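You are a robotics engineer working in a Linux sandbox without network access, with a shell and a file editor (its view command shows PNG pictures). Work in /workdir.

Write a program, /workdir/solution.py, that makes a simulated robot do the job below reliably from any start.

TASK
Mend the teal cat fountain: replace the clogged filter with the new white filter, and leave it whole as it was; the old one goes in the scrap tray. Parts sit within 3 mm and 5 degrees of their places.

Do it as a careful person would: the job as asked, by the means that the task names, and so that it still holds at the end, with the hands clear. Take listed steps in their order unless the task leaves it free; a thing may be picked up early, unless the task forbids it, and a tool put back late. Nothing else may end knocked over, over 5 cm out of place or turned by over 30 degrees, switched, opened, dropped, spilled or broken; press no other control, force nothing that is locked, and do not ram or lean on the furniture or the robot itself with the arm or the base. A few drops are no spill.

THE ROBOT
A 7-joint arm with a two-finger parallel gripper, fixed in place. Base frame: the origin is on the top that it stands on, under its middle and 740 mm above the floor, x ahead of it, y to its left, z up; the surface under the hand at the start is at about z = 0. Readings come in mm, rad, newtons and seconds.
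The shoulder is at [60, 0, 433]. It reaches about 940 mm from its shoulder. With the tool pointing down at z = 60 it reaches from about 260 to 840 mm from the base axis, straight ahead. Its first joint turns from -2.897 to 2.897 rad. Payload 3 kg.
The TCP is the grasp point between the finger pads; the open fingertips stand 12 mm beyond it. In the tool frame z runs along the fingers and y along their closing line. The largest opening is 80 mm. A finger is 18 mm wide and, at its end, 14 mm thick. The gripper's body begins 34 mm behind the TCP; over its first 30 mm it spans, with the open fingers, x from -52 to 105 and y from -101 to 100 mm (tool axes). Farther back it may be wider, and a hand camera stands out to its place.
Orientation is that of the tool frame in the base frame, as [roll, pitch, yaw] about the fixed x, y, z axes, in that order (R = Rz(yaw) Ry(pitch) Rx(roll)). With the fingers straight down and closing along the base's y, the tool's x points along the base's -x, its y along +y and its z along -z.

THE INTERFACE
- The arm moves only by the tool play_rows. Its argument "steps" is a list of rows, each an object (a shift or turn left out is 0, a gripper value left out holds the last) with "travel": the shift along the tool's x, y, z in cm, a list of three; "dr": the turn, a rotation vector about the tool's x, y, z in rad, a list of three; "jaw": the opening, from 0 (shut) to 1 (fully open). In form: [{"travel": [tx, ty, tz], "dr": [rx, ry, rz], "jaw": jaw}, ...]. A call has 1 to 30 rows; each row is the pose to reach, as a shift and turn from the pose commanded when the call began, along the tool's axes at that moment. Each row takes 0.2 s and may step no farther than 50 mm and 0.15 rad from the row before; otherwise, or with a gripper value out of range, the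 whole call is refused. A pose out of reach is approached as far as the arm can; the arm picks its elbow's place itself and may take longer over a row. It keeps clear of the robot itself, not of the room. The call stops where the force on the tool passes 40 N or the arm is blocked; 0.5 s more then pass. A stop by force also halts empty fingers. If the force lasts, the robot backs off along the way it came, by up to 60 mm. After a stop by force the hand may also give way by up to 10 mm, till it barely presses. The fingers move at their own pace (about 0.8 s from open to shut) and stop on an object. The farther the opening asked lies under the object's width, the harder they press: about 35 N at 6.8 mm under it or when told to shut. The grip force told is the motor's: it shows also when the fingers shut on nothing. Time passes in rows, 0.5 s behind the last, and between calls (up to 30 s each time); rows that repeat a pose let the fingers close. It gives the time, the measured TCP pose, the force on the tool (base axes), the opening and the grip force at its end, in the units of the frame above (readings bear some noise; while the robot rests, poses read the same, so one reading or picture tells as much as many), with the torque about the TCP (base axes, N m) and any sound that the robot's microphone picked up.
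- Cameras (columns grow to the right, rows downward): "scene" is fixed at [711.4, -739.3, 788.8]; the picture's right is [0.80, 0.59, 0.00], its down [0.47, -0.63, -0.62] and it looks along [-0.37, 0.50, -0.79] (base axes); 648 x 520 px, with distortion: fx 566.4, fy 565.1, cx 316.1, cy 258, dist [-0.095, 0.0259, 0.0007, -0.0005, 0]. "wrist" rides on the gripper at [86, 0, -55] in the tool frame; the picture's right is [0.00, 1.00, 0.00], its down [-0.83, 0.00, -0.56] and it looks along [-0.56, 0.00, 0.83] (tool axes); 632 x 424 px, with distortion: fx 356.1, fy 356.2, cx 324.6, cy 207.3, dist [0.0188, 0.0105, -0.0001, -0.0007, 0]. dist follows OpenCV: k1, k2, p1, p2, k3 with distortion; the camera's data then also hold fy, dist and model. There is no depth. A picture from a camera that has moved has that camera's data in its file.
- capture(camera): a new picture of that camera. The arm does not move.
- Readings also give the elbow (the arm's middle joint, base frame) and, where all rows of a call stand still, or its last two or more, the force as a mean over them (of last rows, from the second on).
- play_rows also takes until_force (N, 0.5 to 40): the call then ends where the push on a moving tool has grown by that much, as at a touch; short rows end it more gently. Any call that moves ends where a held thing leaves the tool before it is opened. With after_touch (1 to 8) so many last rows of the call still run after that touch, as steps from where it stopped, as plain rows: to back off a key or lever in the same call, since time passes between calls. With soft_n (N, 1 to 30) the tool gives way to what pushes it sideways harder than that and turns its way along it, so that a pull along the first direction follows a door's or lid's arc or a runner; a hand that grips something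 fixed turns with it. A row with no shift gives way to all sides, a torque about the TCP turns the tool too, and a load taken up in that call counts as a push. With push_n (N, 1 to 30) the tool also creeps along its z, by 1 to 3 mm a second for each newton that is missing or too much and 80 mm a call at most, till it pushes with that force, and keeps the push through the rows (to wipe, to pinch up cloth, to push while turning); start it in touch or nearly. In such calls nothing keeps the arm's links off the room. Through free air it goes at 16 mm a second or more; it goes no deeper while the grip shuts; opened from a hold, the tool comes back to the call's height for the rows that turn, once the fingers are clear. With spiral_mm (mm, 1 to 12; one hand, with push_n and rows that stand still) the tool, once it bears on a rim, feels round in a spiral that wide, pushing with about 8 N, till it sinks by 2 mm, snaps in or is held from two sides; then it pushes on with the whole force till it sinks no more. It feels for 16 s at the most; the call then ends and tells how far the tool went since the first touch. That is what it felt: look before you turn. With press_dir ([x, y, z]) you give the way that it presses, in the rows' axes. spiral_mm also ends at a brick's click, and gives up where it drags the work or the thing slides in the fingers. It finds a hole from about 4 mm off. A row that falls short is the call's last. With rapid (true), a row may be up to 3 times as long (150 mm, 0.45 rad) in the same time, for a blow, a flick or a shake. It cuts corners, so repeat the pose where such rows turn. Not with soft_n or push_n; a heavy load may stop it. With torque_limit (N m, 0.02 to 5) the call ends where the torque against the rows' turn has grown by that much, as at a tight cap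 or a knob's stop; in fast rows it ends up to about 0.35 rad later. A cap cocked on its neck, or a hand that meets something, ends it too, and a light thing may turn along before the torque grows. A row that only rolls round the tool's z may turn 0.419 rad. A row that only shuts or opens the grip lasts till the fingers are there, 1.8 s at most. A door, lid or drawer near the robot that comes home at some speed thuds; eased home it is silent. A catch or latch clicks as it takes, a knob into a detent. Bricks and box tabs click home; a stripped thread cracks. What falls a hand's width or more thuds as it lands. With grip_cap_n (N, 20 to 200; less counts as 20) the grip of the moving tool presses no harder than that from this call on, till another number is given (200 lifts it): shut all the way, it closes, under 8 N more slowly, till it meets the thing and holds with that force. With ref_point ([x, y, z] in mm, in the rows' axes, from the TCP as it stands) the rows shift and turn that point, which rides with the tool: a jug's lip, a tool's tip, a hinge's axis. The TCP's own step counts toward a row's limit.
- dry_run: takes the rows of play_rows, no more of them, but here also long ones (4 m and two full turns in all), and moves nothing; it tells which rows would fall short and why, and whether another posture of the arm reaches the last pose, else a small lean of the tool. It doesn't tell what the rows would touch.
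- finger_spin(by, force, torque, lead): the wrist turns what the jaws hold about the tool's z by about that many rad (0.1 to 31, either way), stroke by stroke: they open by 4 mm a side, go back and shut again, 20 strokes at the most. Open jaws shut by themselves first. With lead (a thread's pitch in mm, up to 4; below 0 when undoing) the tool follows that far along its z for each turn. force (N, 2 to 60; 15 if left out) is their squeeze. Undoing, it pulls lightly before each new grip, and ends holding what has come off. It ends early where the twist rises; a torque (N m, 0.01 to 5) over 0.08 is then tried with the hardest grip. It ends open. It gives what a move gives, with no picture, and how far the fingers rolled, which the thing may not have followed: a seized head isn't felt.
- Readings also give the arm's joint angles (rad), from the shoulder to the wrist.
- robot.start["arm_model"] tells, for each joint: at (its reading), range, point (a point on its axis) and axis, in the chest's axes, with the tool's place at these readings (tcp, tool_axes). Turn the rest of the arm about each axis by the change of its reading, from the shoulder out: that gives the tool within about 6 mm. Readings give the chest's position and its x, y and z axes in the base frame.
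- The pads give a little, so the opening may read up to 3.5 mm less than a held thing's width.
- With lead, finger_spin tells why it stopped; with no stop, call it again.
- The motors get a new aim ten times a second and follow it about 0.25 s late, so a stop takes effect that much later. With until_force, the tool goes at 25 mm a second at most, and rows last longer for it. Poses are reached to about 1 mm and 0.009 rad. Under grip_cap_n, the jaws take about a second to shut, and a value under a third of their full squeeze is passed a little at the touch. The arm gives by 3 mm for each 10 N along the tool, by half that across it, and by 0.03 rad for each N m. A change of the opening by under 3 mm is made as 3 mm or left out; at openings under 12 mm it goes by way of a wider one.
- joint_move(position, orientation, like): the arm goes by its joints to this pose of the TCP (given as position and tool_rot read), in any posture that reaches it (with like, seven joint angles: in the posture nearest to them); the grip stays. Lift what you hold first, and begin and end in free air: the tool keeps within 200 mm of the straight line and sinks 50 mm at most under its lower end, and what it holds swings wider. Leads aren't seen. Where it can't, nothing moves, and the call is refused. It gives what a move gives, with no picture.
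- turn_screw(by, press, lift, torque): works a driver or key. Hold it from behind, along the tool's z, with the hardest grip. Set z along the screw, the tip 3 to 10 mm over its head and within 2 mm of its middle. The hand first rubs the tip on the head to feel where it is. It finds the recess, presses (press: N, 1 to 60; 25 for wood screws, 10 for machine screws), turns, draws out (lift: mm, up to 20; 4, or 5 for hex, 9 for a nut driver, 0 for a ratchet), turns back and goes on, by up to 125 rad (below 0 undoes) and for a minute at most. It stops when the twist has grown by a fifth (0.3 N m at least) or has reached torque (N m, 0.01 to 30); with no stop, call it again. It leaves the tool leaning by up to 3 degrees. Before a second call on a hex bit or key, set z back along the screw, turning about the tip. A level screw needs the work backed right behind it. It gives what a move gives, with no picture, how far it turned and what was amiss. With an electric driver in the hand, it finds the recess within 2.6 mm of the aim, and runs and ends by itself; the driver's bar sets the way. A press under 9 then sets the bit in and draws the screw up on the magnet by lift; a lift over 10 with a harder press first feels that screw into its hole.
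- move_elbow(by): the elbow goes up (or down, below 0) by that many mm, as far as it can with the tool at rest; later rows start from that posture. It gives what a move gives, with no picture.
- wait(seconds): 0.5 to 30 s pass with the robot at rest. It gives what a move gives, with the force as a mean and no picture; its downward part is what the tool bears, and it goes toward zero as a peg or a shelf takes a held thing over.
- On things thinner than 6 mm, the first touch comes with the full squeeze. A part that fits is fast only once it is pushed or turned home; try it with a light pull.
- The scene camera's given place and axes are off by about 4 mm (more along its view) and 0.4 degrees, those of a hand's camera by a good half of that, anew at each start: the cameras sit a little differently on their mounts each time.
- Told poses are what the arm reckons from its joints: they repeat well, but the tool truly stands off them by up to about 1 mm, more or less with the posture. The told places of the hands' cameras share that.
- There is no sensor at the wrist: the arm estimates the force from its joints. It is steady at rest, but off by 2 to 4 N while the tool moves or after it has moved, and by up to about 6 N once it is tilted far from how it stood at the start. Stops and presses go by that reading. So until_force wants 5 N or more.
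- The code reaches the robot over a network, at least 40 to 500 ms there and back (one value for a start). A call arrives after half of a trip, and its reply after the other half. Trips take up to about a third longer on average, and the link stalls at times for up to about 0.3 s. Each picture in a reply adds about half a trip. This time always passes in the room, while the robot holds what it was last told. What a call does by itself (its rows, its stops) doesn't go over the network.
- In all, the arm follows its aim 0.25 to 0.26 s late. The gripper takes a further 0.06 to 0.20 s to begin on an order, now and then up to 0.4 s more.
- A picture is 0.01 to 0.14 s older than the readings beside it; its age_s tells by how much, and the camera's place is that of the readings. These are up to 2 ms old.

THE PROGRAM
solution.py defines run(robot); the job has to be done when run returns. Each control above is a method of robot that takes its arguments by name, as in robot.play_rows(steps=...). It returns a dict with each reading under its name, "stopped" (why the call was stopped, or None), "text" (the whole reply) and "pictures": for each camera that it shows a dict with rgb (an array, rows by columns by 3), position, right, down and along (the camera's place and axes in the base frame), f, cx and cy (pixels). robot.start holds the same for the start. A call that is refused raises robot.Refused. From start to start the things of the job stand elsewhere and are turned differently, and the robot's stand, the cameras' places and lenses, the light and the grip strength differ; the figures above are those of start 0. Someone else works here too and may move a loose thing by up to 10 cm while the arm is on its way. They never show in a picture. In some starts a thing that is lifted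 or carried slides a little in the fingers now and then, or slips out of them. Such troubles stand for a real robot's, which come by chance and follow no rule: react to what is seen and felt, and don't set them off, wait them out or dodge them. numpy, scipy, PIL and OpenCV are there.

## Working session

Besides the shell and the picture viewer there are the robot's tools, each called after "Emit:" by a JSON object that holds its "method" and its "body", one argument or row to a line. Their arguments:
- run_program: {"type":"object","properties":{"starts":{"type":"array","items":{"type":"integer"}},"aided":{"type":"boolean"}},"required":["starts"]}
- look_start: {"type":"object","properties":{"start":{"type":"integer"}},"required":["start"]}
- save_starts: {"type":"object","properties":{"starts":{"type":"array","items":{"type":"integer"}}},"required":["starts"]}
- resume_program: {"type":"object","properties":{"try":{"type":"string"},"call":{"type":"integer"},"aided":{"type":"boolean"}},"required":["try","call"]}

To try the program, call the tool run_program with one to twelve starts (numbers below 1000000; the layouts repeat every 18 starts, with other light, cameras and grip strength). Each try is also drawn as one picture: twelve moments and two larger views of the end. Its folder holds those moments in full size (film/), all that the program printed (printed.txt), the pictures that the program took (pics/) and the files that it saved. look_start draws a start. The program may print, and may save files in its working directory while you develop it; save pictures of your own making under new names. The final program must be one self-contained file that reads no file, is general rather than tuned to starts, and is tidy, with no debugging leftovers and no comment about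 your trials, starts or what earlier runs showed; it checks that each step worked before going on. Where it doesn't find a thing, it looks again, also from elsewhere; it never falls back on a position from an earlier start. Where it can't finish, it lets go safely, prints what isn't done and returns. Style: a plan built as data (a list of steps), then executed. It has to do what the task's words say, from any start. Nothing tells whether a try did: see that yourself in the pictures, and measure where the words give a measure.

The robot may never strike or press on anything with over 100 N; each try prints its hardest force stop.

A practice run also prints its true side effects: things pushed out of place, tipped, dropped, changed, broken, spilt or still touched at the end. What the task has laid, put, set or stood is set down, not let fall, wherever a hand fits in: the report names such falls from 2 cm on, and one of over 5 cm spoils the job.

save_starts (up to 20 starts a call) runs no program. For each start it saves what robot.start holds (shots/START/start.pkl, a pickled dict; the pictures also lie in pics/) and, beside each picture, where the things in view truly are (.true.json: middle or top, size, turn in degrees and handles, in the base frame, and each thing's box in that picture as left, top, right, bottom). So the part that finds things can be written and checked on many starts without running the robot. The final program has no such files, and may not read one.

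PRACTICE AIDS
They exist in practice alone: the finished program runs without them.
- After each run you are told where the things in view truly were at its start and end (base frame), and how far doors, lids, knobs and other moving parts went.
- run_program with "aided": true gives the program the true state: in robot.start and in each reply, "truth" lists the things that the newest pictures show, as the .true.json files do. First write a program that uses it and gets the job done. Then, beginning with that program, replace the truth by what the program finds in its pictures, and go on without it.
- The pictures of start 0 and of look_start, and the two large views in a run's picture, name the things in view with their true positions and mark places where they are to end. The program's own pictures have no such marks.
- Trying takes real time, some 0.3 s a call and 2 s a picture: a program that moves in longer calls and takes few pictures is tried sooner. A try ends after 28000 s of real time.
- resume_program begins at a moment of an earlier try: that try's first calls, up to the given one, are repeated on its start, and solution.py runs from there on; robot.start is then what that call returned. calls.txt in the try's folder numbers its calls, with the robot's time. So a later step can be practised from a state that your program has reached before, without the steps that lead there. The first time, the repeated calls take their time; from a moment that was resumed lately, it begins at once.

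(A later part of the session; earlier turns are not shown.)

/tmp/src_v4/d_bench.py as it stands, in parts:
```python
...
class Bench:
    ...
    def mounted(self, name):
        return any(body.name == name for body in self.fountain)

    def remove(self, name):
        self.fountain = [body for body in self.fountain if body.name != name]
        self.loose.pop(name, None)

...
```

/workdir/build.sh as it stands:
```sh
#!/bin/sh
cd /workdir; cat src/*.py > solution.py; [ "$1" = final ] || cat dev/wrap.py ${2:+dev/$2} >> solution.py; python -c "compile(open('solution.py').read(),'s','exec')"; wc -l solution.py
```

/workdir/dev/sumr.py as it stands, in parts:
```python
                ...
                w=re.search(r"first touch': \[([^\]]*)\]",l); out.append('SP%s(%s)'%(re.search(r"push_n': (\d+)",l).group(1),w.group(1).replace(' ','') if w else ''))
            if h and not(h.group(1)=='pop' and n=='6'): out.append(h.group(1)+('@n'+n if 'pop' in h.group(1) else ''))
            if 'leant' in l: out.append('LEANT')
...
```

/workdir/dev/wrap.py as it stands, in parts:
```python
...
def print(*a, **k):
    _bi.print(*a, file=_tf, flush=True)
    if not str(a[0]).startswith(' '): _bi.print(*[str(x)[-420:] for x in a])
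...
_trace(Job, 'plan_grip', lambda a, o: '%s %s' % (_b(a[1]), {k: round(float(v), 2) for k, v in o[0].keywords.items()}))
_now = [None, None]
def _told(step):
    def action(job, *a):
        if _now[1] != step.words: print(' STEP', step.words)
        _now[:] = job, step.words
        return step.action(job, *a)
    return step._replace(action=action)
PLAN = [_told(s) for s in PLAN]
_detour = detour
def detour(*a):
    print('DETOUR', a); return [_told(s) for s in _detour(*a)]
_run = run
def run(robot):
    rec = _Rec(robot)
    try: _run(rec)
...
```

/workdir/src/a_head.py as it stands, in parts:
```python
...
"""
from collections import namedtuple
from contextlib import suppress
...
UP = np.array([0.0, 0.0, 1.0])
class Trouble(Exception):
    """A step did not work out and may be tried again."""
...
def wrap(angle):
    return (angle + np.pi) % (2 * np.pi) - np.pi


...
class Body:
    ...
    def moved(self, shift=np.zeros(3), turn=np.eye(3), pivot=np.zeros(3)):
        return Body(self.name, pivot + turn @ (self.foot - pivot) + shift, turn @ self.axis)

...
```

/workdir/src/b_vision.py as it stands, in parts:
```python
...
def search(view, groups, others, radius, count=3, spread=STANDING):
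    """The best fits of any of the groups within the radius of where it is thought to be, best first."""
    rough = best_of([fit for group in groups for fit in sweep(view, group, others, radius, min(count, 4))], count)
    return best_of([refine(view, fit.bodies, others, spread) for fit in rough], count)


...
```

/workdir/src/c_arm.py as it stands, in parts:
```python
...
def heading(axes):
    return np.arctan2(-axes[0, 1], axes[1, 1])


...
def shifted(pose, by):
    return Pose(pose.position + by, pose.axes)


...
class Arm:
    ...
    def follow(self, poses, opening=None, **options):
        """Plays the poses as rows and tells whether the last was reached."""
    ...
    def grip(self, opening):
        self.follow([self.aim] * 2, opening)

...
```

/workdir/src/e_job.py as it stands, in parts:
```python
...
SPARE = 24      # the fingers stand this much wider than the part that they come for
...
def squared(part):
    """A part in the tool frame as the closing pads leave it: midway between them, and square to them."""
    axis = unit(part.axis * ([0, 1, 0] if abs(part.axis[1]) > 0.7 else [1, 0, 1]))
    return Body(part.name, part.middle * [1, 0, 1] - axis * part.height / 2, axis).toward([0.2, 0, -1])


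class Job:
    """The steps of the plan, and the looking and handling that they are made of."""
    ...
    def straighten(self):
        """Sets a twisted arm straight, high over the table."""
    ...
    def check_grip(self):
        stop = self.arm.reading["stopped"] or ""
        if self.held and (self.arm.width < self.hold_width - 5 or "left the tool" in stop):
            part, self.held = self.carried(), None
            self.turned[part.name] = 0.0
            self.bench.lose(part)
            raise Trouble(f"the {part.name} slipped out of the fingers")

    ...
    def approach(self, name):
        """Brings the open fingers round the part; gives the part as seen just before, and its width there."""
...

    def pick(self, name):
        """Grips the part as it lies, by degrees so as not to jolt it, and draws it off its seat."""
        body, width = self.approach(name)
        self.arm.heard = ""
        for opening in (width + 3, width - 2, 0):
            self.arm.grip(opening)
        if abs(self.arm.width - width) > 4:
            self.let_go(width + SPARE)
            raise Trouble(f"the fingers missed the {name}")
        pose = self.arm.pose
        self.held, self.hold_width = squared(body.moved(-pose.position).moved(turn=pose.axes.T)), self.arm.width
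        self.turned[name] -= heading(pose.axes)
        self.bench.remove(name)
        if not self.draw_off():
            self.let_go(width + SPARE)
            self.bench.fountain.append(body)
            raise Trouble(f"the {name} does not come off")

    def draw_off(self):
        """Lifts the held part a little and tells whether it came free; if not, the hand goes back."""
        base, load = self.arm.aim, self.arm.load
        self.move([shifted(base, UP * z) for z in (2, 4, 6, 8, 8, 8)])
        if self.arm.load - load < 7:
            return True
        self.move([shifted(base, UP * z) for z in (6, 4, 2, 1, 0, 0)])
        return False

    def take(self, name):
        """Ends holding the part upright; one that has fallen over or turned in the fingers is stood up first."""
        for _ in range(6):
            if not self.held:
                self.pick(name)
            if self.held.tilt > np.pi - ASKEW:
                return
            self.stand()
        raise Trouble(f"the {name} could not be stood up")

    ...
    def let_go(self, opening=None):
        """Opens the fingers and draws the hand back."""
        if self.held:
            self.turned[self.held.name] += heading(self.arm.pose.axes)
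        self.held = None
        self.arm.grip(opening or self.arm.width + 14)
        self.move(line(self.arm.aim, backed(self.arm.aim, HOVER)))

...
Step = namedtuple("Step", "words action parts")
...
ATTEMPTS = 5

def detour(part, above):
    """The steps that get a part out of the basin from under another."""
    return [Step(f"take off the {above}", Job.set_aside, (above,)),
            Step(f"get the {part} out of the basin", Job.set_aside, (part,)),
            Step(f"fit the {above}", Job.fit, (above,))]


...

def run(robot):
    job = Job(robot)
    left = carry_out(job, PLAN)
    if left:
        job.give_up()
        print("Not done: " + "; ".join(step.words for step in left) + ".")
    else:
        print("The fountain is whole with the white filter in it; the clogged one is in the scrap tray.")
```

```bash
cd /workdir; cp -r src /tmp/src_v5; python - <<'EOF'
import re
p='src/e_job.py'; s=open(p).read()
old=s[s.index("    def pick(self, name):"):s.index("    def take(self, name):")]
new='''    def pick(self, name):
        """Grips the part as it lies and draws it off its seat; a hard grip would jolt the fits of a mounted one."""
        body, width = self.approach(name)
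        for opening in (width + 3, width - 2 if self.bench.mounted(name) else 0):
            self.arm.grip(opening)
        if abs(self.arm.width - width) > 4:
            self.let_go(width + SPARE)
            raise Trouble(f"the fingers missed the {name}")
        pose = self.arm.pose
        self.held, self.hold_width = squared(body.moved(-pose.position).moved(turn=pose.axes.T)), self.arm.width
        self.turned[name] -= heading(pose.axes)
        self.bench.remove(name)
        if not self.draw_off():
            self.let_go(width + SPARE)
            self.bench.fountain.append(body)
            raise Trouble(f"the {name} does not come off")

    def draw_off(self):
        """Eases the held part up, grips it hard and tells whether it came free; if not, the hand goes back."""
        base, load = self.arm.aim, self.arm.load
        for heights, opening in ((np.arange(0.25, 3.1, 0.25), None), ((4, 6, 8, 8, 8), 0)):
            self.arm.follow([shifted(base, UP * z) for z in heights], opening)
            self.check_grip()
        if self.arm.load - load < 7:
            return True
        self.arm.aim = shifted(base, UP * 8)
        self.arm.follow([shifted(base, UP * z) for z in (6, 4, 2, 1, 0, 0)])
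        return False

'''
s=s.replace(old,new)
old=s[s.index("def detour(part, above):"):s.index("def run(robot):")]
new='''def detour(steps, part, above):
    """The steps, led by those that get a part out of the basin from under another."""
    lead = [Step(f"take off the {above}", Job.set_aside, (above,)), Step(f"take out the {part}", Job.set_aside, (part,))]
    rest = [step for step in steps if step[1:] not in [first[1:] for first in lead]]
    refit = Step(f"fit the {above}", Job.fit, (above,))
    return lead + (rest if refit in rest else [refit, *rest])


def carry_out(job, steps):
    """Carries out the steps, each one anew after a trouble, and gives those that are left undone."""
    troubles = Counter()
    while steps and troubles[steps[0]] < ATTEMPTS:
        step = steps[0]
        try:
            step.action(job, *step.parts)
            steps = steps[1:]
        except Buried as buried:
            troubles[step] += 1
            steps = detour(steps, *buried.args)
        except Trouble as trouble:
            troubles[step] += 1
            print(f"While trying to {step.words}: {trouble}.")
            with suppress(Trouble):
                job.straighten()
    return steps


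'''
s=s.replace(old,new)
open(p,'w').write(s)
p='src/a_head.py'; s=open(p).read()
s=s.replace("from collections import namedtuple","from collections import Counter, namedtuple")
open(p,'w').write(s)
p='dev/wrap.py'; s=open(p).read()
old=s[s.index("_now = [None, None]"):s.index("_run = run")]
new='''_now = [None, None]
class _Told(Step):
    @property
    def action(self):
        def action(job, *a):
            if _now[1] != self.words: print(' STEP', self.words)
            _now[:] = job, self.words
            return self[1](job, *a)
        return action
PLAN = [_Told(*s) for s in PLAN]
_detour = detour
def detour(*a):
    print('DETOUR', a[1:]); return [_Told(*s) for s in _detour(*a)]
'''
s=s.replace(old,new); open(p,'w').write(s)
EOF
sed -i "s/not(h.group(1)=='pop' and n=='6')/not(h.group(1)=='pop' and n=='12')/" dev/sumr.py
./build.sh dev
```

```text
1579 solution.py
```

Emit:
{"method": "run_program", "body": {
  "starts": [90,97,99,100,93,105,91,92,94,95,96,98],
  "aided": true
}}

```text
start 90: the program ran to its end; ended at 385 s after 151 calls; force stops 0; side effects: none; picture: runs/054_start90/film.png
truly, at the start (base frame, mm): cat fountain basin middle [299.0, -180.0, 32.0], turned -76.0 degrees; white filter middle [458.0, -277.0, 16.0], turned -38.0 degrees; drinking dish middle [299.0, -180.0, 85.0], turned -76.0 degrees; pump cover middle [299.0, -180.0, 27.0], turned -76.0 degrees; fountain spout middle [299.0, -180.0, 109.0], turned -76.0 degrees; scrap top [623.0, -351.0, 4.0], turned 102.0 degrees; leaflet middle [508.0, 45.0, 133.0], turned -35.0 degrees
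truly, at the end (base frame, mm): cat fountain basin middle [297.0, -178.0, 32.0], turned -76.0 degrees; drinking dish middle [296.0, -178.0, 85.0], turned -76.0 degrees; pump cover middle [297.0, -178.0, 27.0], turned -76.0 degrees; riser pipe middle [297.0, -178.0, 78.0], turned -76.0 degrees; fountain spout middle [297.0, -178.0, 109.0], turned -74.0 degrees; clogged filter middle [622.0, -352.0, 20.0], turned -61.0 degrees; scrap top [623.0, -351.0, 4.0], turned 102.0 degrees; leaflet middle [508.0, 45.0, 133.0], turned -35.0 degrees; scrap tray middle [623.0, -351.0, 11.0], turned 102.0 degrees
The fountain is whole with the white filter in it; the clogged one is in the scrap tray.

start 97: the program ran to its end; ended at 395 s after 169 calls; force stops 0; side effects: none; picture: runs/054_start97/film.png
truly, at the start (base frame, mm): cat fountain basin middle [204.0, 650.0, 32.0], turned -132.0 degrees; white filter middle [258.0, 168.0, 16.0], turned -96.0 degrees; drinking dish middle [204.0, 650.0, 85.0], turned -132.0 degrees; pump cover middle [204.0, 650.0, 27.0], turned -132.0 degrees; fountain spout middle [204.0, 650.0, 109.0], turned -132.0 degrees; scrap top [234.0, 422.0, 4.0], turned -162.0 degrees; scrap tray middle [234.0, 422.0, 11.0], turned -162.0 degrees; leaflet middle [481.0, 567.0, 133.0], turned -92.0 degrees
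truly, at the end (base frame, mm): cat fountain basin middle [204.0, 650.0, 32.0], turned -132.0 degrees; drinking dish middle [205.0, 650.0, 85.0], turned -132.0 degrees; pump cover middle [204.0, 650.0, 27.0], turned -132.0 degrees; fountain spout middle [204.0, 650.0, 109.0], turned -133.0 degrees; clogged filter middle [236.0, 420.0, 20.0], turned -132.0 degrees; scrap top [234.0, 422.0, 4.0], turned -162.0 degrees; leaflet middle [481.0, 567.0, 133.0], turned -92.0 degrees; scrap tray middle [234.0, 422.0, 11.0], turned -162.0 degrees
The fountain is whole with the white filter in it; the clogged one is in the scrap tray.

start 99: the program ran to its end; ended at 410 s after 185 calls; force stops 2, the hardest at 40 N; side effects: none; picture: runs/054_start99/film.png
truly, at the start (base frame, mm): cat fountain basin middle [352.0, -1.0, 32.0], turned 31.0 degrees; white filter middle [558.0, 174.0, 16.0], turned 23.0 degrees; drinking dish middle [352.0, -1.0, 85.0], turned 31.0 degrees; pump cover middle [352.0, -1.0, 27.0], turned 31.0 degrees; fountain spout middle [352.0, -1.0, 109.0], turned 31.0 degrees; scrap top [575.0, 25.0, 4.0], turned 120.0 degrees; scrap tray middle [575.0, 25.0, 11.0], turned 120.0 degrees; leaflet middle [509.0, 336.0, 133.0], turned 1.0 degrees
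truly, at the end (base frame, mm): cat fountain basin middle [349.0, -3.0, 32.0], turned 31.0 degrees; drinking dish middle [349.0, -3.0, 85.0], turned 30.0 degrees; pump cover middle [349.0, -3.0, 27.0], turned 31.0 degrees; riser pipe middle [349.0, -3.0, 78.0], turned 31.0 degrees; fountain spout middle [349.0, -3.0, 109.0], turned 30.0 degrees; clogged filter middle [573.0, 23.0, 20.0], turned 31.0 degrees; scrap top [575.0, 25.0, 4.0], turned 120.0 degrees; scrap tray middle [575.0, 25.0, 11.0], turned 120.0 degrees; leaflet middle [509.0, 336.0, 133.0], turned 1.0 degrees
While trying to take off the dish: the dish slipped out of the fingers.
While trying to take off the dish: the dish slipped out of the fingers.
While trying to fit the spout: the spout did not go home.
The fountain is whole with the white filter in it; the clogged one is in the scrap tray.

start 100: the program ran to its end; ended at 342 s after 151 calls; force stops 0; side effects: none; picture: runs/054_start100/film.png
truly, at the start (base frame, mm): cat fountain basin middle [266.0, 347.0, 32.0], turned -4.0 degrees; white filter middle [355.0, 635.0, 16.0], turned -43.0 degrees; drinking dish middle [266.0, 347.0, 85.0], turned -4.0 degrees; pump cover middle [266.0, 347.0, 27.0], turned -4.0 degrees; fountain spout middle [266.0, 347.0, 109.0], turned -4.0 degrees; scrap top [197.0, 765.0, 4.0], turned 26.0 degrees
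truly, at the end (base frame, mm): cat fountain basin middle [266.0, 346.0, 32.0], turned -4.0 degrees; drinking dish middle [267.0, 346.0, 85.0], turned -3.0 degrees; pump cover middle [266.0, 346.0, 27.0], turned -4.0 degrees; fountain spout middle [266.0, 346.0, 109.0], turned -3.0 degrees; clogged filter middle [198.0, 748.0, 20.0], turned 71.0 degrees; scrap top [197.0, 765.0, 4.0], turned 26.0 degrees; leaflet middle [-72.0, 536.0, 133.0], turned 42.0 degrees
The fountain is whole with the white filter in it; the clogged one is in the scrap tray.

start 93: the program ran to its end; ended at 419 s after 159 calls; force stops 0; side effects: none; picture: runs/054_start93/film.png
truly, at the start (base frame, mm): cat fountain basin middle [143.0, 520.0, 32.0], turned -81.0 degrees; white filter middle [163.0, 297.0, 16.0], turned 177.0 degrees; drinking dish middle [143.0, 520.0, 85.0], turned -81.0 degrees; pump cover middle [143.0, 520.0, 27.0], turned -81.0 degrees; fountain spout middle [143.0, 520.0, 109.0], turned -81.0 degrees; scrap top [361.0, 256.0, 4.0], turned -60.0 degrees; scrap tray middle [361.0, 256.0, 11.0], turned -60.0 degrees; leaflet middle [490.0, 572.0, 133.0], turned -101.0 degrees
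truly, at the end (base frame, mm): cat fountain basin middle [143.0, 520.0, 32.0], turned -81.0 degrees; drinking dish middle [144.0, 519.0, 85.0], turned -81.0 degrees; pump cover middle [143.0, 520.0, 27.0], turned -81.0 degrees; fountain spout middle [143.0, 520.0, 109.0], turned -81.0 degrees; clogged filter middle [363.0, 255.0, 20.0], turned -96.0 degrees; scrap top [361.0, 256.0, 4.0], turned -60.0 degrees; leaflet middle [490.0, 572.0, 133.0], turned -101.0 degrees; scrap tray middle [361.0, 256.0, 11.0], turned -60.0 degrees
The fountain is whole with the white filter in it; the clogged one is in the scrap tray.

start 105: the program ran to its end; ended at 360 s after 158 calls; force stops 0; side effects: none; picture: runs/054_start105/film.png
truly, at the start (base frame, mm): cat fountain basin middle [225.0, 571.0, 32.0], turned -38.0 degrees; white filter middle [67.0, 377.0, 16.0], turned 143.0 degrees; drinking dish middle [225.0, 570.0, 85.0], turned -38.0 degrees; pump cover middle [225.0, 571.0, 27.0], turned -38.0 degrees; fountain spout middle [225.0, 571.0, 109.0], turned -38.0 degrees; scrap top [298.0, 191.0, 4.0], turned 176.0 degrees; leaflet middle [482.0, 516.0, 133.0], turned -92.0 degrees; scrap tray middle [298.0, 191.0, 11.0], turned 176.0 degrees
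truly, at the end (base frame, mm): cat fountain basin middle [224.0, 570.0, 32.0], turned -38.0 degrees; drinking dish middle [224.0, 570.0, 85.0], turned -41.0 degrees; pump cover middle [224.0, 570.0, 27.0], turned -38.0 degrees; fountain spout middle [224.0, 570.0, 109.0], turned -38.0 degrees; clogged filter middle [297.0, 191.0, 20.0], turned -53.0 degrees; scrap top [298.0, 191.0, 4.0], turned 176.0 degrees; leaflet middle [482.0, 516.0, 133.0], turned -92.0 degrees; scrap tray middle [298.0, 191.0, 11.0], turned 176.0 degrees
The fountain is whole with the white filter in it; the clogged one is in the scrap tray.

start 91: the program ran to its end; ended at 370 s after 152 calls; force stops 0; side effects: none; picture: runs/054_start91/film.png
truly, at the start (base frame, mm): cat fountain basin middle [319.0, 564.0, 32.0], turned 38.0 degrees; white filter middle [563.0, 569.0, 16.0], turned 119.0 degrees; drinking dish middle [319.0, 564.0, 85.0], turned 38.0 degrees; pump cover middle [319.0, 564.0, 27.0], turned 38.0 degrees; fountain spout middle [319.0, 564.0, 109.0], turned 38.0 degrees; scrap top [434.0, 712.0, 4.0], turned 40.0 degrees; leaflet middle [76.0, 626.0, 133.0], turned 45.0 degrees
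truly, at the end (base frame, mm): cat fountain basin middle [319.0, 564.0, 32.0], turned 38.0 degrees; drinking dish middle [319.0, 564.0, 85.0], turned 36.0 degrees; pump cover middle [319.0, 564.0, 27.0], turned 39.0 degrees; fountain spout middle [319.0, 564.0, 109.0], turned 37.0 degrees; clogged filter middle [424.0, 695.0, 20.0], turned -158.0 degrees; scrap top [434.0, 710.0, 4.0], turned 40.0 degrees; leaflet middle [76.0, 626.0, 133.0], turned 45.0 degrees; scrap tray middle [434.0, 710.0, 11.0], turned 40.0 degrees
The fountain is whole with the white filter in it; the clogged one is in the scrap tray.

start 92: the program ran to its end; ended at 328 s after 155 calls; force stops 0; side effects: none; picture: runs/054_start92/film.png
truly, at the start (base frame, mm): cat fountain basin middle [274.0, 327.0, 32.0], turned 65.0 degrees; white filter middle [426.0, 481.0, 16.0], turned -31.0 degrees; drinking dish middle [275.0, 327.0, 85.0], turned 65.0 degrees; pump cover middle [274.0, 327.0, 27.0], turned 65.0 degrees; fountain spout middle [274.0, 327.0, 109.0], turned 65.0 degrees; scrap top [331.0, 603.0, 4.0], turned 111.0 degrees; scrap tray middle [331.0, 603.0, 11.0], turned 111.0 degrees; leaflet middle [130.0, 705.0, 133.0], turned 50.0 degrees
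truly, at the end (base frame, mm): cat fountain basin middle [275.0, 326.0, 32.0], turned 65.0 degrees; drinking dish middle [275.0, 326.0, 85.0], turned 65.0 degrees; pump cover middle [275.0, 326.0, 27.0], turned 65.0 degrees; fountain spout middle [275.0, 326.0, 109.0], turned 80.0 degrees; clogged filter middle [329.0, 602.0, 20.0], turned 65.0 degrees; scrap top [331.0, 603.0, 4.0], turned 111.0 degrees; scrap tray middle [331.0, 603.0, 11.0], turned 111.0 degrees; leaflet middle [130.0, 705.0, 133.0], turned 50.0 degrees
The fountain is whole with the white filter in it; the clogged one is in the scrap tray.

start 94: the program ran to its end; ended at 352 s after 152 calls; force stops 0; side effects: none; picture: runs/054_start94/film.png
truly, at the start (base frame, mm): cat fountain basin middle [237.0, 351.0, 32.0], turned 45.0 degrees; white filter middle [355.0, 477.0, 16.0], turned 14.0 degrees; drinking dish middle [237.0, 351.0, 85.0], turned 45.0 degrees; pump cover middle [237.0, 351.0, 27.0], turned 45.0 degrees; fountain spout middle [237.0, 351.0, 109.0], turned 45.0 degrees; scrap top [483.0, 594.0, 4.0], turned 26.0 degrees; leaflet middle [61.0, 505.0, 133.0], turned 48.0 degrees; scrap tray middle [483.0, 594.0, 11.0], turned 26.0 degrees
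truly, at the end (base frame, mm): cat fountain basin middle [237.0, 351.0, 32.0], turned 45.0 degrees; drinking dish middle [237.0, 350.0, 85.0], turned 45.0 degrees; pump cover middle [237.0, 351.0, 27.0], turned 45.0 degrees; fountain spout middle [237.0, 351.0, 109.0], turned 45.0 degrees; clogged filter middle [483.0, 593.0, 20.0], turned 60.0 degrees; scrap top [483.0, 594.0, 4.0], turned 26.0 degrees; leaflet middle [61.0, 505.0, 133.0], turned 48.0 degrees; scrap tray middle [483.0, 594.0, 11.0], turned 26.0 degrees
The fountain is whole with the white filter in it; the clogged one is in the scrap tray.

start 95: the program ran to its end; ended at 367 s after 150 calls; force stops 0; side effects: none; picture: runs/054_start95/film.png
truly, at the start (base frame, mm): cat fountain basin middle [423.0, 129.0, 32.0], turned -3.0 degrees; white filter middle [631.0, 78.0, 16.0], turned -102.0 degrees; drinking dish middle [423.0, 129.0, 85.0], turned -3.0 degrees; pump cover middle [423.0, 129.0, 27.0], turned -3.0 degrees; riser pipe middle [423.0, 129.0, 78.0], turned -3.0 degrees; fountain spout middle [423.0, 129.0, 109.0], turned -3.0 degrees; scrap top [776.0, 119.0, 4.0], turned 26.0 degrees; leaflet middle [426.0, 373.0, 133.0], turned 2.0 degrees; scrap tray middle [776.0, 119.0, 11.0], turned 26.0 degrees
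truly, at the end (base frame, mm): cat fountain basin middle [422.0, 128.0, 32.0], turned -3.0 degrees; drinking dish middle [422.0, 129.0, 85.0], turned -7.0 degrees; pump cover middle [422.0, 128.0, 27.0], turned -3.0 degrees; fountain spout middle [422.0, 128.0, 109.0], turned -4.0 degrees; clogged filter middle [775.0, 118.0, 20.0], turned 57.0 degrees; scrap top [776.0, 119.0, 4.0], turned 26.0 degrees; leaflet middle [426.0, 373.0, 133.0], turned 2.0 degrees; scrap tray middle [776.0, 119.0, 11.0], turned 26.0 degrees
The fountain is whole with the white filter in it; the clogged one is in the scrap tray.

start 96: the program ran to its end; ended at 393 s after 172 calls; force stops 0; side effects: none; picture: runs/054_start96/film.png
truly, at the start (base frame, mm): cat fountain basin middle [285.0, 325.0, 32.0], turned 42.0 degrees; white filter middle [545.0, 631.0, 16.0], turned -123.0 degrees; drinking dish middle [285.0, 325.0, 85.0], turned 42.0 degrees; pump cover middle [285.0, 325.0, 27.0], turned 42.0 degrees; fountain spout middle [285.0, 325.0, 109.0], turned 42.0 degrees; scrap top [408.0, 720.0, 4.0], turned 62.0 degrees
truly, at the end (base frame, mm): cat fountain basin middle [285.0, 325.0, 32.0], turned 42.0 degrees; drinking dish middle [285.0, 325.0, 85.0], turned 42.0 degrees; pump cover middle [285.0, 325.0, 27.0], turned 42.0 degrees; fountain spout middle [285.0, 325.0, 109.0], turned 42.0 degrees; clogged filter middle [404.0, 702.0, 20.0], turned 87.0 degrees; scrap top [408.0, 720.0, 4.0], turned 62.0 degrees; leaflet middle [80.0, 559.0, 133.0], turned 29.0 degrees
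The fountain is whole with the white filter in it; the clogged one is in the scrap tray.

start 98: the program ran to its end; ended at 348 s after 153 calls; force stops 1, the hardest at 40 N; side effects: none; picture: runs/054_start98/film.png
truly, at the start (base frame, mm): cat fountain basin middle [435.0, 39.0, 32.0], turned 36.0 degrees; white filter middle [747.0, 24.0, 16.0], turned 153.0 degrees; drinking dish middle [435.0, 39.0, 85.0], turned 36.0 degrees; pump cover middle [435.0, 39.0, 27.0], turned 36.0 degrees; fountain spout middle [435.0, 39.0, 109.0], turned 36.0 degrees; scrap top [861.0, 110.0, 4.0], turned -4.0 degrees; leaflet middle [509.0, 310.0, 133.0], turned -3.0 degrees; soap dish middle [30.0, 380.0, 12.0], turned -12.0 degrees
truly, at the end (base frame, mm): cat fountain basin middle [435.0, 39.0, 32.0], turned 36.0 degrees; drinking dish middle [435.0, 39.0, 85.0], turned 39.0 degrees; pump cover middle [435.0, 39.0, 27.0], turned 36.0 degrees; fountain spout middle [435.0, 39.0, 109.0], turned 42.0 degrees; clogged filter middle [845.0, 107.0, 20.0], turned 67.0 degrees; scrap top [862.0, 110.0, 4.0], turned -4.0 degrees; leaflet middle [509.0, 310.0, 133.0], turned -3.0 degrees
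The fountain is whole with the white filter in it; the clogged one is in the scrap tray.
```

```bash
cd /workdir; python dev/sumr.py 054; for s in 99 98; do echo == $s; grep -n -B3 -A2 "limit at" runs/054_start$s/trace.txt | cut -c1-260; done
```

```text
start90 q1.9 |fi |sp |di |pi |co |scr |fi |co snap |pi snap |di |sp snap |cl
start91 q0.9 |fi |sp |di H[-0.3, 0.6, 22.8]/-0.3/0.80 |pi |co pop@n5 |scr |fi H[-0.3, 0.1, 36.6]/0.7/0.48 |co snap |pi snap |di H[0.2, 0.2, 19.9]/0.2/0.78 |sp s9 SP17(0.4,-0.7,-1.1) snap |cl
start92 q0.7 |fi |sp |di |pi |co |scr |fi |co snap |pi snap |di s31 SP10(0.1,-1.2,0.1) |sp snap |cl
start93 q1.4 |fi |sp |di |pi |co |scr |fi |co snap |pi snap |di |sp snap |cl
start94 q1.3 |fi |sp |di |pi |co |scr |fi |co snap |pi snap |di |sp snap |cl
start95 q0.8 |fi |sp |di |pi |co |scr |fi |co snap |pi snap |di |sp snap |cl
start96 q1.1 |fi |sp |di |pi |co |scr |fi H[15.4, 0.1, 24.1]/34.3/0.62 |co snap |pi snap |di |sp s8 SP17(-0.3,-0.4,-0.9) snap |cl
start97 q1.0 |fi |sp |di |pi |co |scr |fi H[-2.6, -0.5, 27.9]/-3.9/0.57 |co snap |pi snap |di |sp snap |cl
start98 q0.5 |fi |sp |di H[-0.4, -0.3, 19.8]/0.1/0.84 |pi |co |scr |fi |co snap |pi snap |di |sp snap |cl
start99 q1.3 |fi |sp pop@n2 |di !! the dish slipped out of the fingers. !! the dish slipped out of the fingers. |pi |co |scr |fi |co snap |pi snap |di |sp !! the spout did not go home. s10 SP17(-0.4,-0.4,0.6) snap |cl
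start100 q0.9 |fi |sp |di |pi |co |scr |fi H[-0.1, -0.7, 26.8]/0.1/0.40 |co snap |pi snap |di |sp snap |cl
start105 q0.7 |fi |sp |di |pi pop@n5 |co |scr |fi |co snap |pi snap |di |sp snap |cl
== 99
292-    lower short 0.9 0.0s
293-  #169 t384  n15 {'until_force': 17} p [351.8, -1.3, 110.4] rot [3.14, 0.0, 3.14] q [ 0.1  0.4 -0.3  2.9 -1.1 -0.1  0.9] F [-0.5 -0.5  0.6] w 30.8 stopped in row 4: touch 
294-  #170 t386  n15 {'until_force': 23} p [351.7, -1.6, 111.2] rot [3.14, 0.01, 3.14] q [ 0.1  0.4 -0.3  2.9 -1.1 -0.1  0.9] F [-1.9  1.7  1.5] w 30.8 stopped in row 5: touch 
295:  #171 t387  n15 {'until_force': 30} p [350.4, -2.0, 109.0] rot [-3.14, 0.01, 3.14] q [ 0.2  0.4 -0.4  2.9 -1.1 -0.2  0.9] F [-2.   0.1 -2.1] w 30.6 stopped in row 5: the force on the tool passed its limit at 40 N (the readings are from after the stop); th
296-  #172 t390  n12  p [350.7, -1.7, 110.3] rot [3.14, 0.01, 3.14] q [ 0.1  0.4 -0.4  2.9 -1.1 -0.1  0.9] F [-6.4 -1.9 -1.7] w 30.6  {'stops so far': '1, the hardest at 40 N'}
297-  #173 t392  n5  p [350.7, -1.8, 115.7] rot [3.14, 0.01, 3.14] q [ 0.   0.3 -0.3  2.9 -1.1 -0.1  0.9] F [-5.4  0.  -1.8] w 30.6  {'stops so far': '1, the hardest at 40 N'}
--
304-  #177 t399  n18 {'until_force': 6} p [351.2, -2.1, 119.1] rot [-3.14, 0.02, 3.14] q [ 0.1  0.3 -0.3  2.9 -1.2 -0.1  1. ] F [-1.2 -0.2  0.4] w 30.6 stopped in row 15: touch {'stops so far': '1, the hardest at 40 N'}
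305-  #178 t400  n6 {'until_force': 9} p [351.0, -2.0, 118.7] rot [-3.14, 0.02, 3.14] q [ 0.1  0.3 -0.3  2.9 -1.2 -0.1  1. ] F [-0.1  0.2  0.9] w 30.6 stopped in row 2: touch {'stops so far': '1, the hardest at 40 N'}
306-    lower short 9.8 0.0s
307:  #179 t403  n1 {'push_n': 17, 'spiral_mm': 3} p [350.1, -2.6, 110.3] rot [-3.14, 0.02, 3.14] q [ 0.3  0.4 -0.5  2.8 -1.2 -0.2  1. ] F [-1.  -0.5  2.5] w 30.6 stopped in row 1: the force on the tool passed its limit at 40 N (the readings are from after the
308-  #180 t404  n15 {'until_force': 23} p [349.6, -2.7, 109.4] rot [-3.14, 0.02, 3.13] q [ 0.3  0.4 -0.5  2.8 -1.2 -0.2  1. ] F [-6.9 -3.6 25.3] w 30.6 stopped in row 1: touch {'heard': 'snap', 'stops so far': '2, the hardest at 40 N'}
309-  #181 t406  n2  p [349.2, -3.0, 108.7] rot [3.14, 0.02, 3.13] q [ 0.3  0.4 -0.5  2.8 -1.2 -0.2  1. ] F [-1.4  0.6  1.3] w 44.5  {'stops so far': '2, the hardest at 40 N'}
== 98
73-  #30 t82  n19  p [622.5, -108.6, 40.8] rot [-3.14, 0.0, -2.98] q [ 0.   0.8 -0.2  2.   0.4  0.3 -0.6] F [-0.6 -1.1 -0.2] w 32.6  
74-  #31 pic wrist
75-    measure_held HELD dish [-0.4 -0.3 19.8] lean 0.1 agree 0.84 1.5s
76:  #32 t88  n11 {'until_force': 6} p [623.0, -108.9, 20.4] rot [-3.14, 0.0, -2.98] q [-0.   0.9 -0.1  2.   0.4  0.3 -0.6] F [ 1.3 -0.1  1.2] w 32.6 stopped in row 11: the force on the tool passed its limit at 40 N (the readings are from after the stop); the 
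77-    lower short 0.5 0.0s
78-  #33 t89  n2  p [623.0, -108.8, 20.3] rot [-3.14, 0.0, -2.98] q [-0.   0.9 -0.1  2.   0.4  0.3 -0.6] F [1.3 0.1 1.4] w 46.6  {'stops so far': '1, the hardest at 40 N'}
```

```bash
cd /workdir; awk '/STEP take off the spout/,/STEP take off the riser/' runs/054_start99/trace.txt | cut -c1-200 | grep -v "search" | head -90; echo; awk '/STEP fit the dish/,0' runs/054_start99/trace.txt | cut -c1-200 | tail -48
```

```text
 STEP take off the spout
    plan_grip spout [352.3  -1.5  96.9] tilt 0.0 head 0 {'height': 14.0, 'back': 0.0, 'slant': 0.0, 'yaw': -0.01, 'lean': 0.0} 0.1s
  #9 t35  n20  p [355.8, -1.8, 160.9] rot [3.14, -0.0, 3.14] q [ 0.2  0.  -0.2  3.   0.1  0.1 -0.1] F [-0.4 -0.6  1.2] w 55.0  
  #10 pic wrist
  #11 t39  n12 {'until_force': 6} p [352.7, -1.2, 110.6] rot [3.14, -0.0, 3.14] q [-0.   0.3  0.1  3.   0.2 -0.1 -0.2] F [-0.6 -0.2  1.4] w 55.0  
  #12 t40  n2  p [352.6, -1.2, 110.6] rot [3.14, -0.0, 3.14] q [-0.   0.3  0.1  3.   0.2 -0.1 -0.2] F [-1.  -0.2  1.2] w 34.0  
  #13 t42  n2  p [352.6, -1.3, 110.6] rot [3.14, -0.0, 3.14] q [-0.   0.3  0.1  3.   0.2 -0.1 -0.2] F [-0.3 -0.4  1.9] w 30.9  {'heard': 'pop'}
  #14 t45  n12  p [352.6, -1.4, 113.5] rot [3.14, -0.0, 3.14] q [-0.   0.3  0.1  3.   0.2 -0.1 -0.2] F [-0.2  0.2  0.6] w 30.9  
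  #15 t46  n5  p [352.1, -1.3, 118.8] rot [3.14, -0.0, 3.14] q [-0.   0.3  0.1  3.   0.2 -0.1 -0.2] F [-0.2 -0.3  0.2] w 30.8  
    free_spot (array([ 503.9, -180.1,    0. ]), np.float64(0.0)) 0.5s
  #16 t51  n19  p [503.7, -180.0, 38.6] rot [3.14, -0.0, 3.14] q [-0.3  0.7 -0.1  2.3  0.3  0.1 -0.6] F [0.2 0.5 0.2] w 30.8  
  #17 pic wrist
    measure_held HELD spout [ 0.2 -0.1 13.8] lean 0.1 agree 0.74 0.3s
  #18 t55  n12 {'until_force': 6} p [504.1, -179.7, 14.1] rot [3.14, -0.0, 3.14] q [-0.3  0.8 -0.   2.3  0.3  0.1 -0.6] F [-0.4 -0.5  0.6] w 30.8 stopped in row 12: touch 
    lower short 0.3 0.0s
  #19 t56  n2  p [504.1, -179.7, 14.0] rot [3.14, -0.0, 3.14] q [-0.3  0.8 -0.   2.3  0.3  0.1 -0.6] F [-0.3 -0.6  0.7] w 44.9  
  #20 t58  n3  p [503.8, -180.1, 64.2] rot [-3.14, 0.0, 3.14] q [-0.3  0.6 -0.1  2.4  0.3  0.2 -0.6] F [0.  0.8 0.7] w 44.9  
  #21 pic wrist
 STEP take off the dish
    plan_grip dish [352.4  -1.6  74.8] tilt 0.0 head 0 {'height': 16.0, 'back': 0.0, 'slant': 0.0, 'yaw': -0.01, 'lean': 0.0} 0.1s
  #22 t62  n15  p [352.5, -2.0, 140.7] rot [-3.14, 0.0, 3.14] q [ 0.1  0.2  0.   3.   0.4 -0.  -0.3] F [-0.8 -0.9  1.8] w 56.9  
  #23 pic wrist
  #24 t66  n11 {'until_force': 6} p [353.0, -1.5, 91.0] rot [-3.14, 0.0, 3.14] q [-0.1  0.4  0.2  2.9  0.3 -0.2 -0.2] F [-1.   0.3 -0.2] w 56.9  
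  #25 t67  n2  p [352.9, -1.5, 91.0] rot [-3.14, 0.0, 3.14] q [-0.1  0.4  0.2  2.9  0.3 -0.2 -0.2] F [-1.1  0.3 -0.2] w 35.9  
  #26 t68  n2  p [352.9, -1.5, 91.0] rot [-3.14, 0.0, 3.14] q [-0.1  0.4  0.2  2.9  0.3 -0.2 -0.2] F [-1.2  0.6  2.4] w 32.9  
  #27 t71  n12  p [352.8, -1.4, 94.0] rot [-3.14, 0.0, 3.14] q [-0.1  0.4  0.2  2.9  0.3 -0.2 -0.2] F [-0.5  1.2 -0.9] w 32.9  
  #28 t73  n5  p [352.7, -1.3, 98.6] rot [-3.14, 0.0, 3.14] q [-0.1  0.4  0.2  2.9  0.3 -0.2 -0.2] F [-0.3  0.9 -0.6] w 32.7  
    free_spot (array([ 671.9, -156.1,    0. ]), np.float64(0.0)) 0.0s
  #29 t74  n22  p [354.0, -2.3, 149.0] rot [3.14, 0.0, 3.14] q [ 0.1  0.1 -0.   3.   0.3  0.  -0.2] F [-0.3  0.2  0.9] w 0.0 stopped in row 4: the held thing left the tool; the commanded pose is now t
While trying to take off the dish: the dish slipped out of the fingers.
  #30 t76  n7  p [405.1, -2.8, 230.1] rot [3.14, 0.0, 3.14] q [ 0.3 -0.2 -0.3  2.9 -0.1  0.4  0.1] F [ 0.4 -0.6  1. ] w 80.0  
  #31 pic wrist
    plan_grip dish [352.3  -2.1  74.9] tilt 0.1 head 79 {'height': 16.0, 'back': 0.0, 'slant': 0.0, 'yaw': -0.01, 'lean': 0.0} 0.1s
  #32 t80  n8  p [351.9, -1.9, 141.2] rot [3.14, 0.0, 3.14] q [ 0.1  0.2  0.   3.   0.4 -0.  -0.3] F [-0.3  0.   1.3] w 57.0  
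  #33 pic wrist
  #34 t84  n11 {'until_force': 6} p [352.7, -2.1, 90.4] rot [3.14, 0.0, 3.14] q [-0.1  0.4  0.2  2.9  0.4 -0.2 -0.3] F [-1.1  0.7  1.4] w 57.0  
  #35 t85  n2  p [352.9, -2.1, 90.8] rot [3.14, 0.0, 3.14] q [-0.1  0.4  0.2  2.9  0.4 -0.2 -0.3] F [-1.   0.6  0.8] w 36.0  
  #36 t86  n2  p [352.9, -2.0, 90.7] rot [3.14, 0.0, 3.14] q [-0.1  0.4  0.2  2.9  0.4 -0.2 -0.3] F [-0.8  1.   0.9] w 32.7  
  #37 t89  n12  p [353.2, -1.9, 93.9] rot [3.14, 0.0, 3.14] q [-0.1  0.4  0.2  2.9  0.4 -0.2 -0.3] F [ 0.3  0.3 -0.3] w 32.7  
  #38 t91  n5  p [352.8, -2.1, 98.7] rot [3.14, 0.0, 3.14] q [-0.1  0.4  0.2  2.9  0.4 -0.2 -0.3] F [-0.9  0.  -0.9] w 32.7  
    free_spot (array([ 671.9, -156.1,    0. ]), np.float64(0.0)) 0.0s
  #39 t93  n22  p [366.8, -4.9, 149.0] rot [3.14, 0.0, 3.14] q [ 0.2  0.1 -0.1  3.   0.4  0.1 -0.3] F [-1.1 -0.4  0.2] w 0.0 stopped in row 5: the held thing left the tool; the commanded pose is now t
While trying to take off the dish: the dish slipped out of the fingers.
  #40 t97  n20  p [405.2, -5.1, 229.9] rot [-3.14, 0.0, 1.83] q [ 0.1 -0.2 -0.2  2.9 -0.1  0.4  1.4] F [-1.1 -0.2  1.4] w 80.0  
  #41 pic wrist
    plan_grip dish [352.3  -1.1  75.1] tilt 0.1 head -153 {'height': 16.0, 'back': 0.0, 'slant': 0.0, 'yaw': -0.01, 'lean': 0.0} 0.1s
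  #42 t104  n21  p [352.1, -1.1, 141.2] rot [3.14, 0.0, 3.14] q [ 0.2  0.2 -0.   3.   0.6  0.  -0.4] F [-0.2 -0.1  1.3] w 57.0  
  #43 pic wrist
  #44 t108  n11 {'until_force': 6} p [352.8, -1.9, 91.1] rot [3.14, 0.0, 3.14] q [-0.2  0.4  0.3  2.9  0.6 -0.2 -0.5] F [-0.4  0.1  1. ] w 57.0  
  #45 t109  n2  p [352.7, -2.0, 91.1] rot [3.14, 0.0, 3.14] q [-0.2  0.4  0.3  2.9  0.6 -0.2 -0.5] F [-0.4  0.1  0.8] w 36.0  
  #46 t110  n2  p [352.8, -2.0, 91.2] rot [3.14, 0.0, 3.14] q [-0.2  0.4  0.3  2.9  0.6 -0.2 -0.5] F [-0.2 -0.2  1.6] w 32.5  
  #47 t113  n12  p [352.6, -1.8, 94.0] rot [3.14, 0.0, 3.14] q [-0.2  0.4  0.3  2.9  0.6 -0.2 -0.5] F [-1.  -0.7 -0.8] w 32.5  
  #48 t115  n5  p [352.5, -1.9, 98.6] rot [3.14, 0.0, 3.14] q [-0.1  0.4  0.3  2.9  0.6 -0.2 -0.5] F [-0.4 -0.3 -0.1] w 32.5  
    free_spot (array([ 671.9, -156.1,    0. ]), np.float64(0.0)) 0.0s
  #49 t120  n22  p [671.8, -156.8, 41.6] rot [3.14, 0.0, 3.14] q [-0.   0.9 -0.2  1.8  0.4  0.5 -0.5] F [-1.6  0.3  0.8] w 32.5  
  #50 t121  n1  p [671.7, -156.8, 41.3] rot [3.14, 0.0, 3.14] q [-0.   0.9 -0.2  1.8  0.4  0.5 -0.5] F [-1.3  0.2  0.5] w 32.5  
  #51 pic wrist
    measure_held HELD dish [ 0.2 -0.6 16. ] lean 0.2 agree 0.80 1.3s
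  #52 t126  n12 {'until_force': 6} p [672.0, -156.2, 16.7] rot [-3.14, 0.0, 3.14] q [-0.   1.  -0.2  1.7  0.4  0.5 -0.5] F [-0.5 -0.6  1.7] w 32.5 stopped in row 12: touch 
    lower short 0.6 0.0s
  #53 t127  n2  p [671.6, -156.0, 16.6] rot [-3.14, 0.0, 3.14] q [-0.   1.  -0.2  1.7  0.4  0.5 -0.5] F [-0.1 -0.5  1.8] w 46.6  
  #54 t128  n3  p [671.4, -155.3, 66.9] rot [-3.14, 0.0, 3.14] q [-0.   0.9 -0.2  1.8  0.4  0.5 -0.5] F [-0.6 -0.5  1. ] w 46.6  
  #55 pic wrist
 STEP take off the riser pipe

    lower short 0.2 0.0s
  #156 t357  n2  p [350.9, -1.6, 90.9] rot [-3.14, 0.0, 3.13] q [ 0.2  0.5 -0.4  2.9 -0.9 -0.2  0.8] F [-2.1  0.6  0.5] w 46.6  
  #157 t358  n3  p [351.0, -2.0, 140.7] rot [-3.14, 0.0, 3.13] q [-0.3  0.2  0.1  3.  -0.8  0.   0.6] F [-1.2 -0.6  0. ] w 46.6  
  #158 pic wrist
    search n1 r20 basin [351.3  -2.    0.3] tilt 0.0 head -88 col 0.13 [0.71, 0.37, 0.34] 0.4s
    search n1 r6 dish [351.3  -2.1  75.1] tilt 0.1 head 27 col 0.93 [0.77, 0.48, 0.47] 0.1s
 STEP fit the spout
    plan_grip spout [ 503.8 -180.1    0. ] tilt 0.0 head 0 {'height': 14.0, 'back': 0.0, 'slant': 0.0, 'yaw': -0.01, 'lean': 0.0} 0.1s
  #159 t363  n15  p [503.9, -179.8, 63.9] rot [3.14, 0.0, 3.14] q [-0.7  0.7  0.2  2.3 -0.6  0.2  0.1] F [-1.8  0.4  1.1] w 54.6  
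  #160 pic wrist
    search n2 r20 spout [ 503.8 -180.1    0.3] tilt 0.0 head -146 col 1.00 [0.8, 0.8, 0.8] 0.2s
  #161 t366  n11 {'until_force': 6} p [504.0, -180.2, 14.2] rot [3.14, 0.0, 3.14] q [-0.6  0.8  0.1  2.2 -0.6  0.1  0.1] F [-1.5  1.8 -0.3] w 54.6  
  #162 t368  n2  p [503.9, -180.2, 14.2] rot [3.14, 0.0, 3.14] q [-0.6  0.8  0.1  2.2 -0.6  0.1  0.1] F [-1.3  1.7 -0.2] w 33.6  
  #163 t369  n2  p [503.9, -180.1, 14.1] rot [3.14, 0.0, 3.14] q [-0.6  0.8  0.1  2.2 -0.6  0.1  0.1] F [-1.4  1.7  0. ] w 30.8  
  #164 t372  n12  p [503.6, -180.3, 16.8] rot [3.14, 0.0, 3.14] q [-0.6  0.8  0.1  2.3 -0.6  0.1  0.1] F [-1.7  0.2 -0.5] w 30.8  
  #165 t374  n5  p [503.9, -180.1, 21.8] rot [3.14, 0.0, 3.14] q [-0.6  0.8  0.1  2.3 -0.6  0.1  0.1] F [-1.6  0.4  0.4] w 30.8  
  #166 t378  n17  p [352.3, -1.6, 147.5] rot [3.14, 0.0, 3.14] q [-0.4  0.1  0.2  3.  -0.7  0.   0.5] F [-0.3  0.4  0.8] w 30.8  
  #167 pic wrist
    measure_held HELD spout [-0.2 -0.3 13.8] lean 0.3 agree 0.65 0.3s
    search n1 r20 basin [351.3  -1.8   0. ] tilt 0.0 head -100 col 0.11 [0.72, 0.41, 0.36] 0.3s
  #168 t383  n17 {'until_force': 6} p [351.5, -1.7, 111.6] rot [3.14, 0.0, 3.14] q [ 0.   0.3 -0.3  2.9 -1.1 -0.1  0.9] F [-1.6  1.   0.4] w 30.8 stopped in row 17: touch 
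    lower short 0.9 0.0s
  #169 t384  n15 {'until_force': 17} p [351.8, -1.3, 110.4] rot [3.14, 0.0, 3.14] q [ 0.1  0.4 -0.3  2.9 -1.1 -0.1  0.9] F [-0.5 -0.5  0.6] w 30.8 stopped in row 4: touch 
  #170 t386  n15 {'until_force': 23} p [351.7, -1.6, 111.2] rot [3.14, 0.01, 3.14] q [ 0.1  0.4 -0.3  2.9 -1.1 -0.1  0.9] F [-1.9  1.7  1.5] w 30.8 stopped in row 5: touch 
  #171 t387  n15 {'until_force': 30} p [350.4, -2.0, 109.0] rot [-3.14, 0.01, 3.14] q [ 0.2  0.4 -0.4  2.9 -1.1 -0.2  0.9] F [-2.   0.1 -2.1] w 30.6 stopped in row 5: the force on the tool passed its 
  #172 t390  n12  p [350.7, -1.7, 110.3] rot [3.14, 0.01, 3.14] q [ 0.1  0.4 -0.4  2.9 -1.1 -0.1  0.9] F [-6.4 -1.9 -1.7] w 30.6  {'stops so far': '1, the hardest at 40 N'}
  #173 t392  n5  p [350.7, -1.8, 115.7] rot [3.14, 0.01, 3.14] q [ 0.   0.3 -0.3  2.9 -1.1 -0.1  0.9] F [-5.4  0.  -1.8] w 30.6  {'stops so far': '1, the hardest at 40 N'}
  #174 t393  n3  p [354.0, -1.9, 148.7] rot [3.14, 0.01, 3.14] q [-0.4  0.1  0.2  3.  -0.8  0.   0.5] F [ 0.   0.1 -1. ] w 30.6  {'stops so far': '1, the hardest at 40 N'}
While trying to fit the spout: the spout did not go home.
  #175 t395  n4  p [353.1, -1.5, 147.6] rot [3.14, 0.01, 3.14] q [-0.4  0.1  0.2  3.  -0.8  0.   0.6] F [-0.4 -0.3 -0.9] w 30.6  {'stops so far': '1, the hardest at 40 N'}
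  #176 pic wrist
    measure_held HELD spout [ 0.4 -0.2 11.9] lean 1.1 agree 0.63 0.3s
    search n1 r20 basin [349.7  -2.7   0.3] tilt 0.0 head -86 col 0.09 [0.72, 0.71, 0.33] 0.3s
  #177 t399  n18 {'until_force': 6} p [351.2, -2.1, 119.1] rot [-3.14, 0.02, 3.14] q [ 0.1  0.3 -0.3  2.9 -1.2 -0.1  1. ] F [-1.2 -0.2  0.4] w 30.6 stopped in row 15: touch {'stops so far': '1, the ha
  #178 t400  n6 {'until_force': 9} p [351.0, -2.0, 118.7] rot [-3.14, 0.02, 3.14] q [ 0.1  0.3 -0.3  2.9 -1.2 -0.1  1. ] F [-0.1  0.2  0.9] w 30.6 stopped in row 2: touch {'stops so far': '1, the hard
    lower short 9.8 0.0s
  #179 t403  n1 {'push_n': 17, 'spiral_mm': 3} p [350.1, -2.6, 110.3] rot [-3.14, 0.02, 3.14] q [ 0.3  0.4 -0.5  2.8 -1.2 -0.2  1. ] F [-1.  -0.5  2.5] w 30.6 stopped in row 1: the force on the tool p
  #180 t404  n15 {'until_force': 23} p [349.6, -2.7, 109.4] rot [-3.14, 0.02, 3.13] q [ 0.3  0.4 -0.5  2.8 -1.2 -0.2  1. ] F [-6.9 -3.6 25.3] w 30.6 stopped in row 1: touch {'heard': 'snap', 'stops so
  #181 t406  n2  p [349.2, -3.0, 108.7] rot [3.14, 0.02, 3.13] q [ 0.3  0.4 -0.5  2.8 -1.2 -0.2  1. ] F [-1.4  0.6  1.3] w 44.5  {'stops so far': '2, the hardest at 40 N'}
  #182 t407  n3  p [359.4, -2.7, 158.5] rot [3.14, 0.02, 3.13] q [-0.6  0.1  0.4  3.  -0.6  0.1  0.4] F [0.5 0.  0.5] w 44.5  {'stops so far': '2, the hardest at 40 N'}
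  #183 pic wrist
    search n1 r20 basin [348.8  -3.6   0.2] tilt 0.0 head -66 col 0.05 [0.73, 0.73, 0.46] 0.4s
    search n1 r6 spout [349.3  -3.6  96.2] tilt 0.1 head -136 col 1.00 [0.69, 0.69, 0.68] 0.0s
 STEP take the hand clear
  #184 t410  n7  p [405.2, -4.2, 229.9] rot [3.14, 0.0, 3.13] q [-0.7 -0.2  0.8  2.9  0.4  0.4 -0.2] F [-1.3  0.1 -0.1] w 79.6  {'stops so far': '2, the hardest at 40 N'}
  #185 pic wrist
    search n1 r20 basin [348.3  -3.4   0.5] tilt 0.0 head -147 col 0.02 [0.84, 0.84, 0.74] 0.3s
The fountain is whole with the white filter in it; the clogged one is in the scrap tray.
```

```bash
cd /workdir; ./build.sh final; awk 'length>120{print FILENAME": "FNR": "length}' src/*.py; python - <<'EOF'
import ast,re,collections
s=open('/workdir/solution.py').read(); t=ast.parse(s)
names=set()
for n in ast.walk(t):
    if isinstance(n,(ast.FunctionDef,ast.ClassDef)): names.add(n.name)
    if isinstance(n,ast.Name) and isinstance(n.ctx,ast.Store): names.add(n.id)
    if isinstance(n,ast.Attribute) and isinstance(n.ctx,ast.Store): names.add(n.attr)
    if isinstance(n,(ast.Import,ast.ImportFrom)): names|={a.asname or a.name for a in n.names}
    if isinstance(n,ast.arg): names.add(n.arg)
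print([x for x in sorted(names) if len(re.findall(r'\b'+x+r'\b',s))<2])
for f in ast.walk(t):
    if isinstance(f,ast.FunctionDef):
        used={n.id for n in ast.walk(f) if isinstance(n,ast.Name) and isinstance(n.ctx,ast.Load)}
        st={n.id for n in ast.walk(f) if isinstance(n,ast.Name) and isinstance(n.ctx,ast.Store)}|{a.arg for a in f.args.args}
        if st-used-{'_','self'}: print(f.name,st-used-{'_','self'})
print([f.name for f in ast.walk(t) if isinstance(f,ast.FunctionDef) and not ast.get_docstring(f) and len(f.body)>2])
EOF
python -m pyflakes solution.py 2>&1 | head
```

```text
1518 solution.py
src/c_arm.py: 161: 121
src/e_job.py: 417: 121
src/e_job.py: 580: 121
[]
['run', '__init__', 'frame', '__init__', 'project', 'tints', '__init__', '__init__', '__init__', '__init__', 'move', 'glance', 'spot_fountain', 'spot_tray', 'terms']
python3.13: No module named pyflakes
```

```bash
cd /workdir; cat > dev/e10.py <<'EOF'
import glob,re,collections,sys
S=collections.defaultdict(collections.Counter); odd=[]
for r in sorted(glob.glob('/workdir/runs/*_start*')):
    n=int(r.split('/')[-1][:3])
    if n<int(sys.argv[1]): continue
    try: T=open(r+'/trace.txt').read().split('\n')
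    except: continue
    step=None; seq=collections.defaultdict(list)
    for l in T:
        if l.startswith(' STEP'): step=l[6:]
        if step and step.startswith('fit') and l.startswith('  #'):
            m=re.search(r"\{'(until_force|push_n)': (\d+)",l)
            if m and (int(m.group(2))>9 or 'snap' in l): seq[step].append(('p' if m.group(1)=='until_force' else 's')+m.group(2)+('!' if 'limit at' in l else '')+('*' if 'snap' in l else ''))
    for k,v in seq.items():
        S[k][' '.join(v)]+=1
        if len(v)>2: odd.append((r.split('/')[-1],k,' '.join(v)))
for k,v in S.items(): print(k,dict(v))
print(odd)
EOF
python dev/e10.py 20
```

```text
fit the pump cover {'p6*': 7, 's16 s24*': 6, 's16*': 4, 'p17 p23*': 30, 'p17*': 8}
fit the riser pipe {'p6*': 8, 's16*': 8, 's16 s24*': 2, 'p17*': 15, 'p17 p23*': 19, 'p9*': 3}
fit the spout {'s16*': 8, 's16 s24*': 2, 'p6*': 8, 's17*': 9, 'p9*': 3, 'p17*': 21, 'p17 p23*': 2, 'p17 p23 p30*': 1, 'p17 p23 p30! s17! p23*': 1}
fit the dish {'s10': 1}
[('032_start27', 'fit the spout', 'p17 p23 p30*'), ('054_start99', 'fit the spout', 'p17 p23 p30! s17! p23*')]
```

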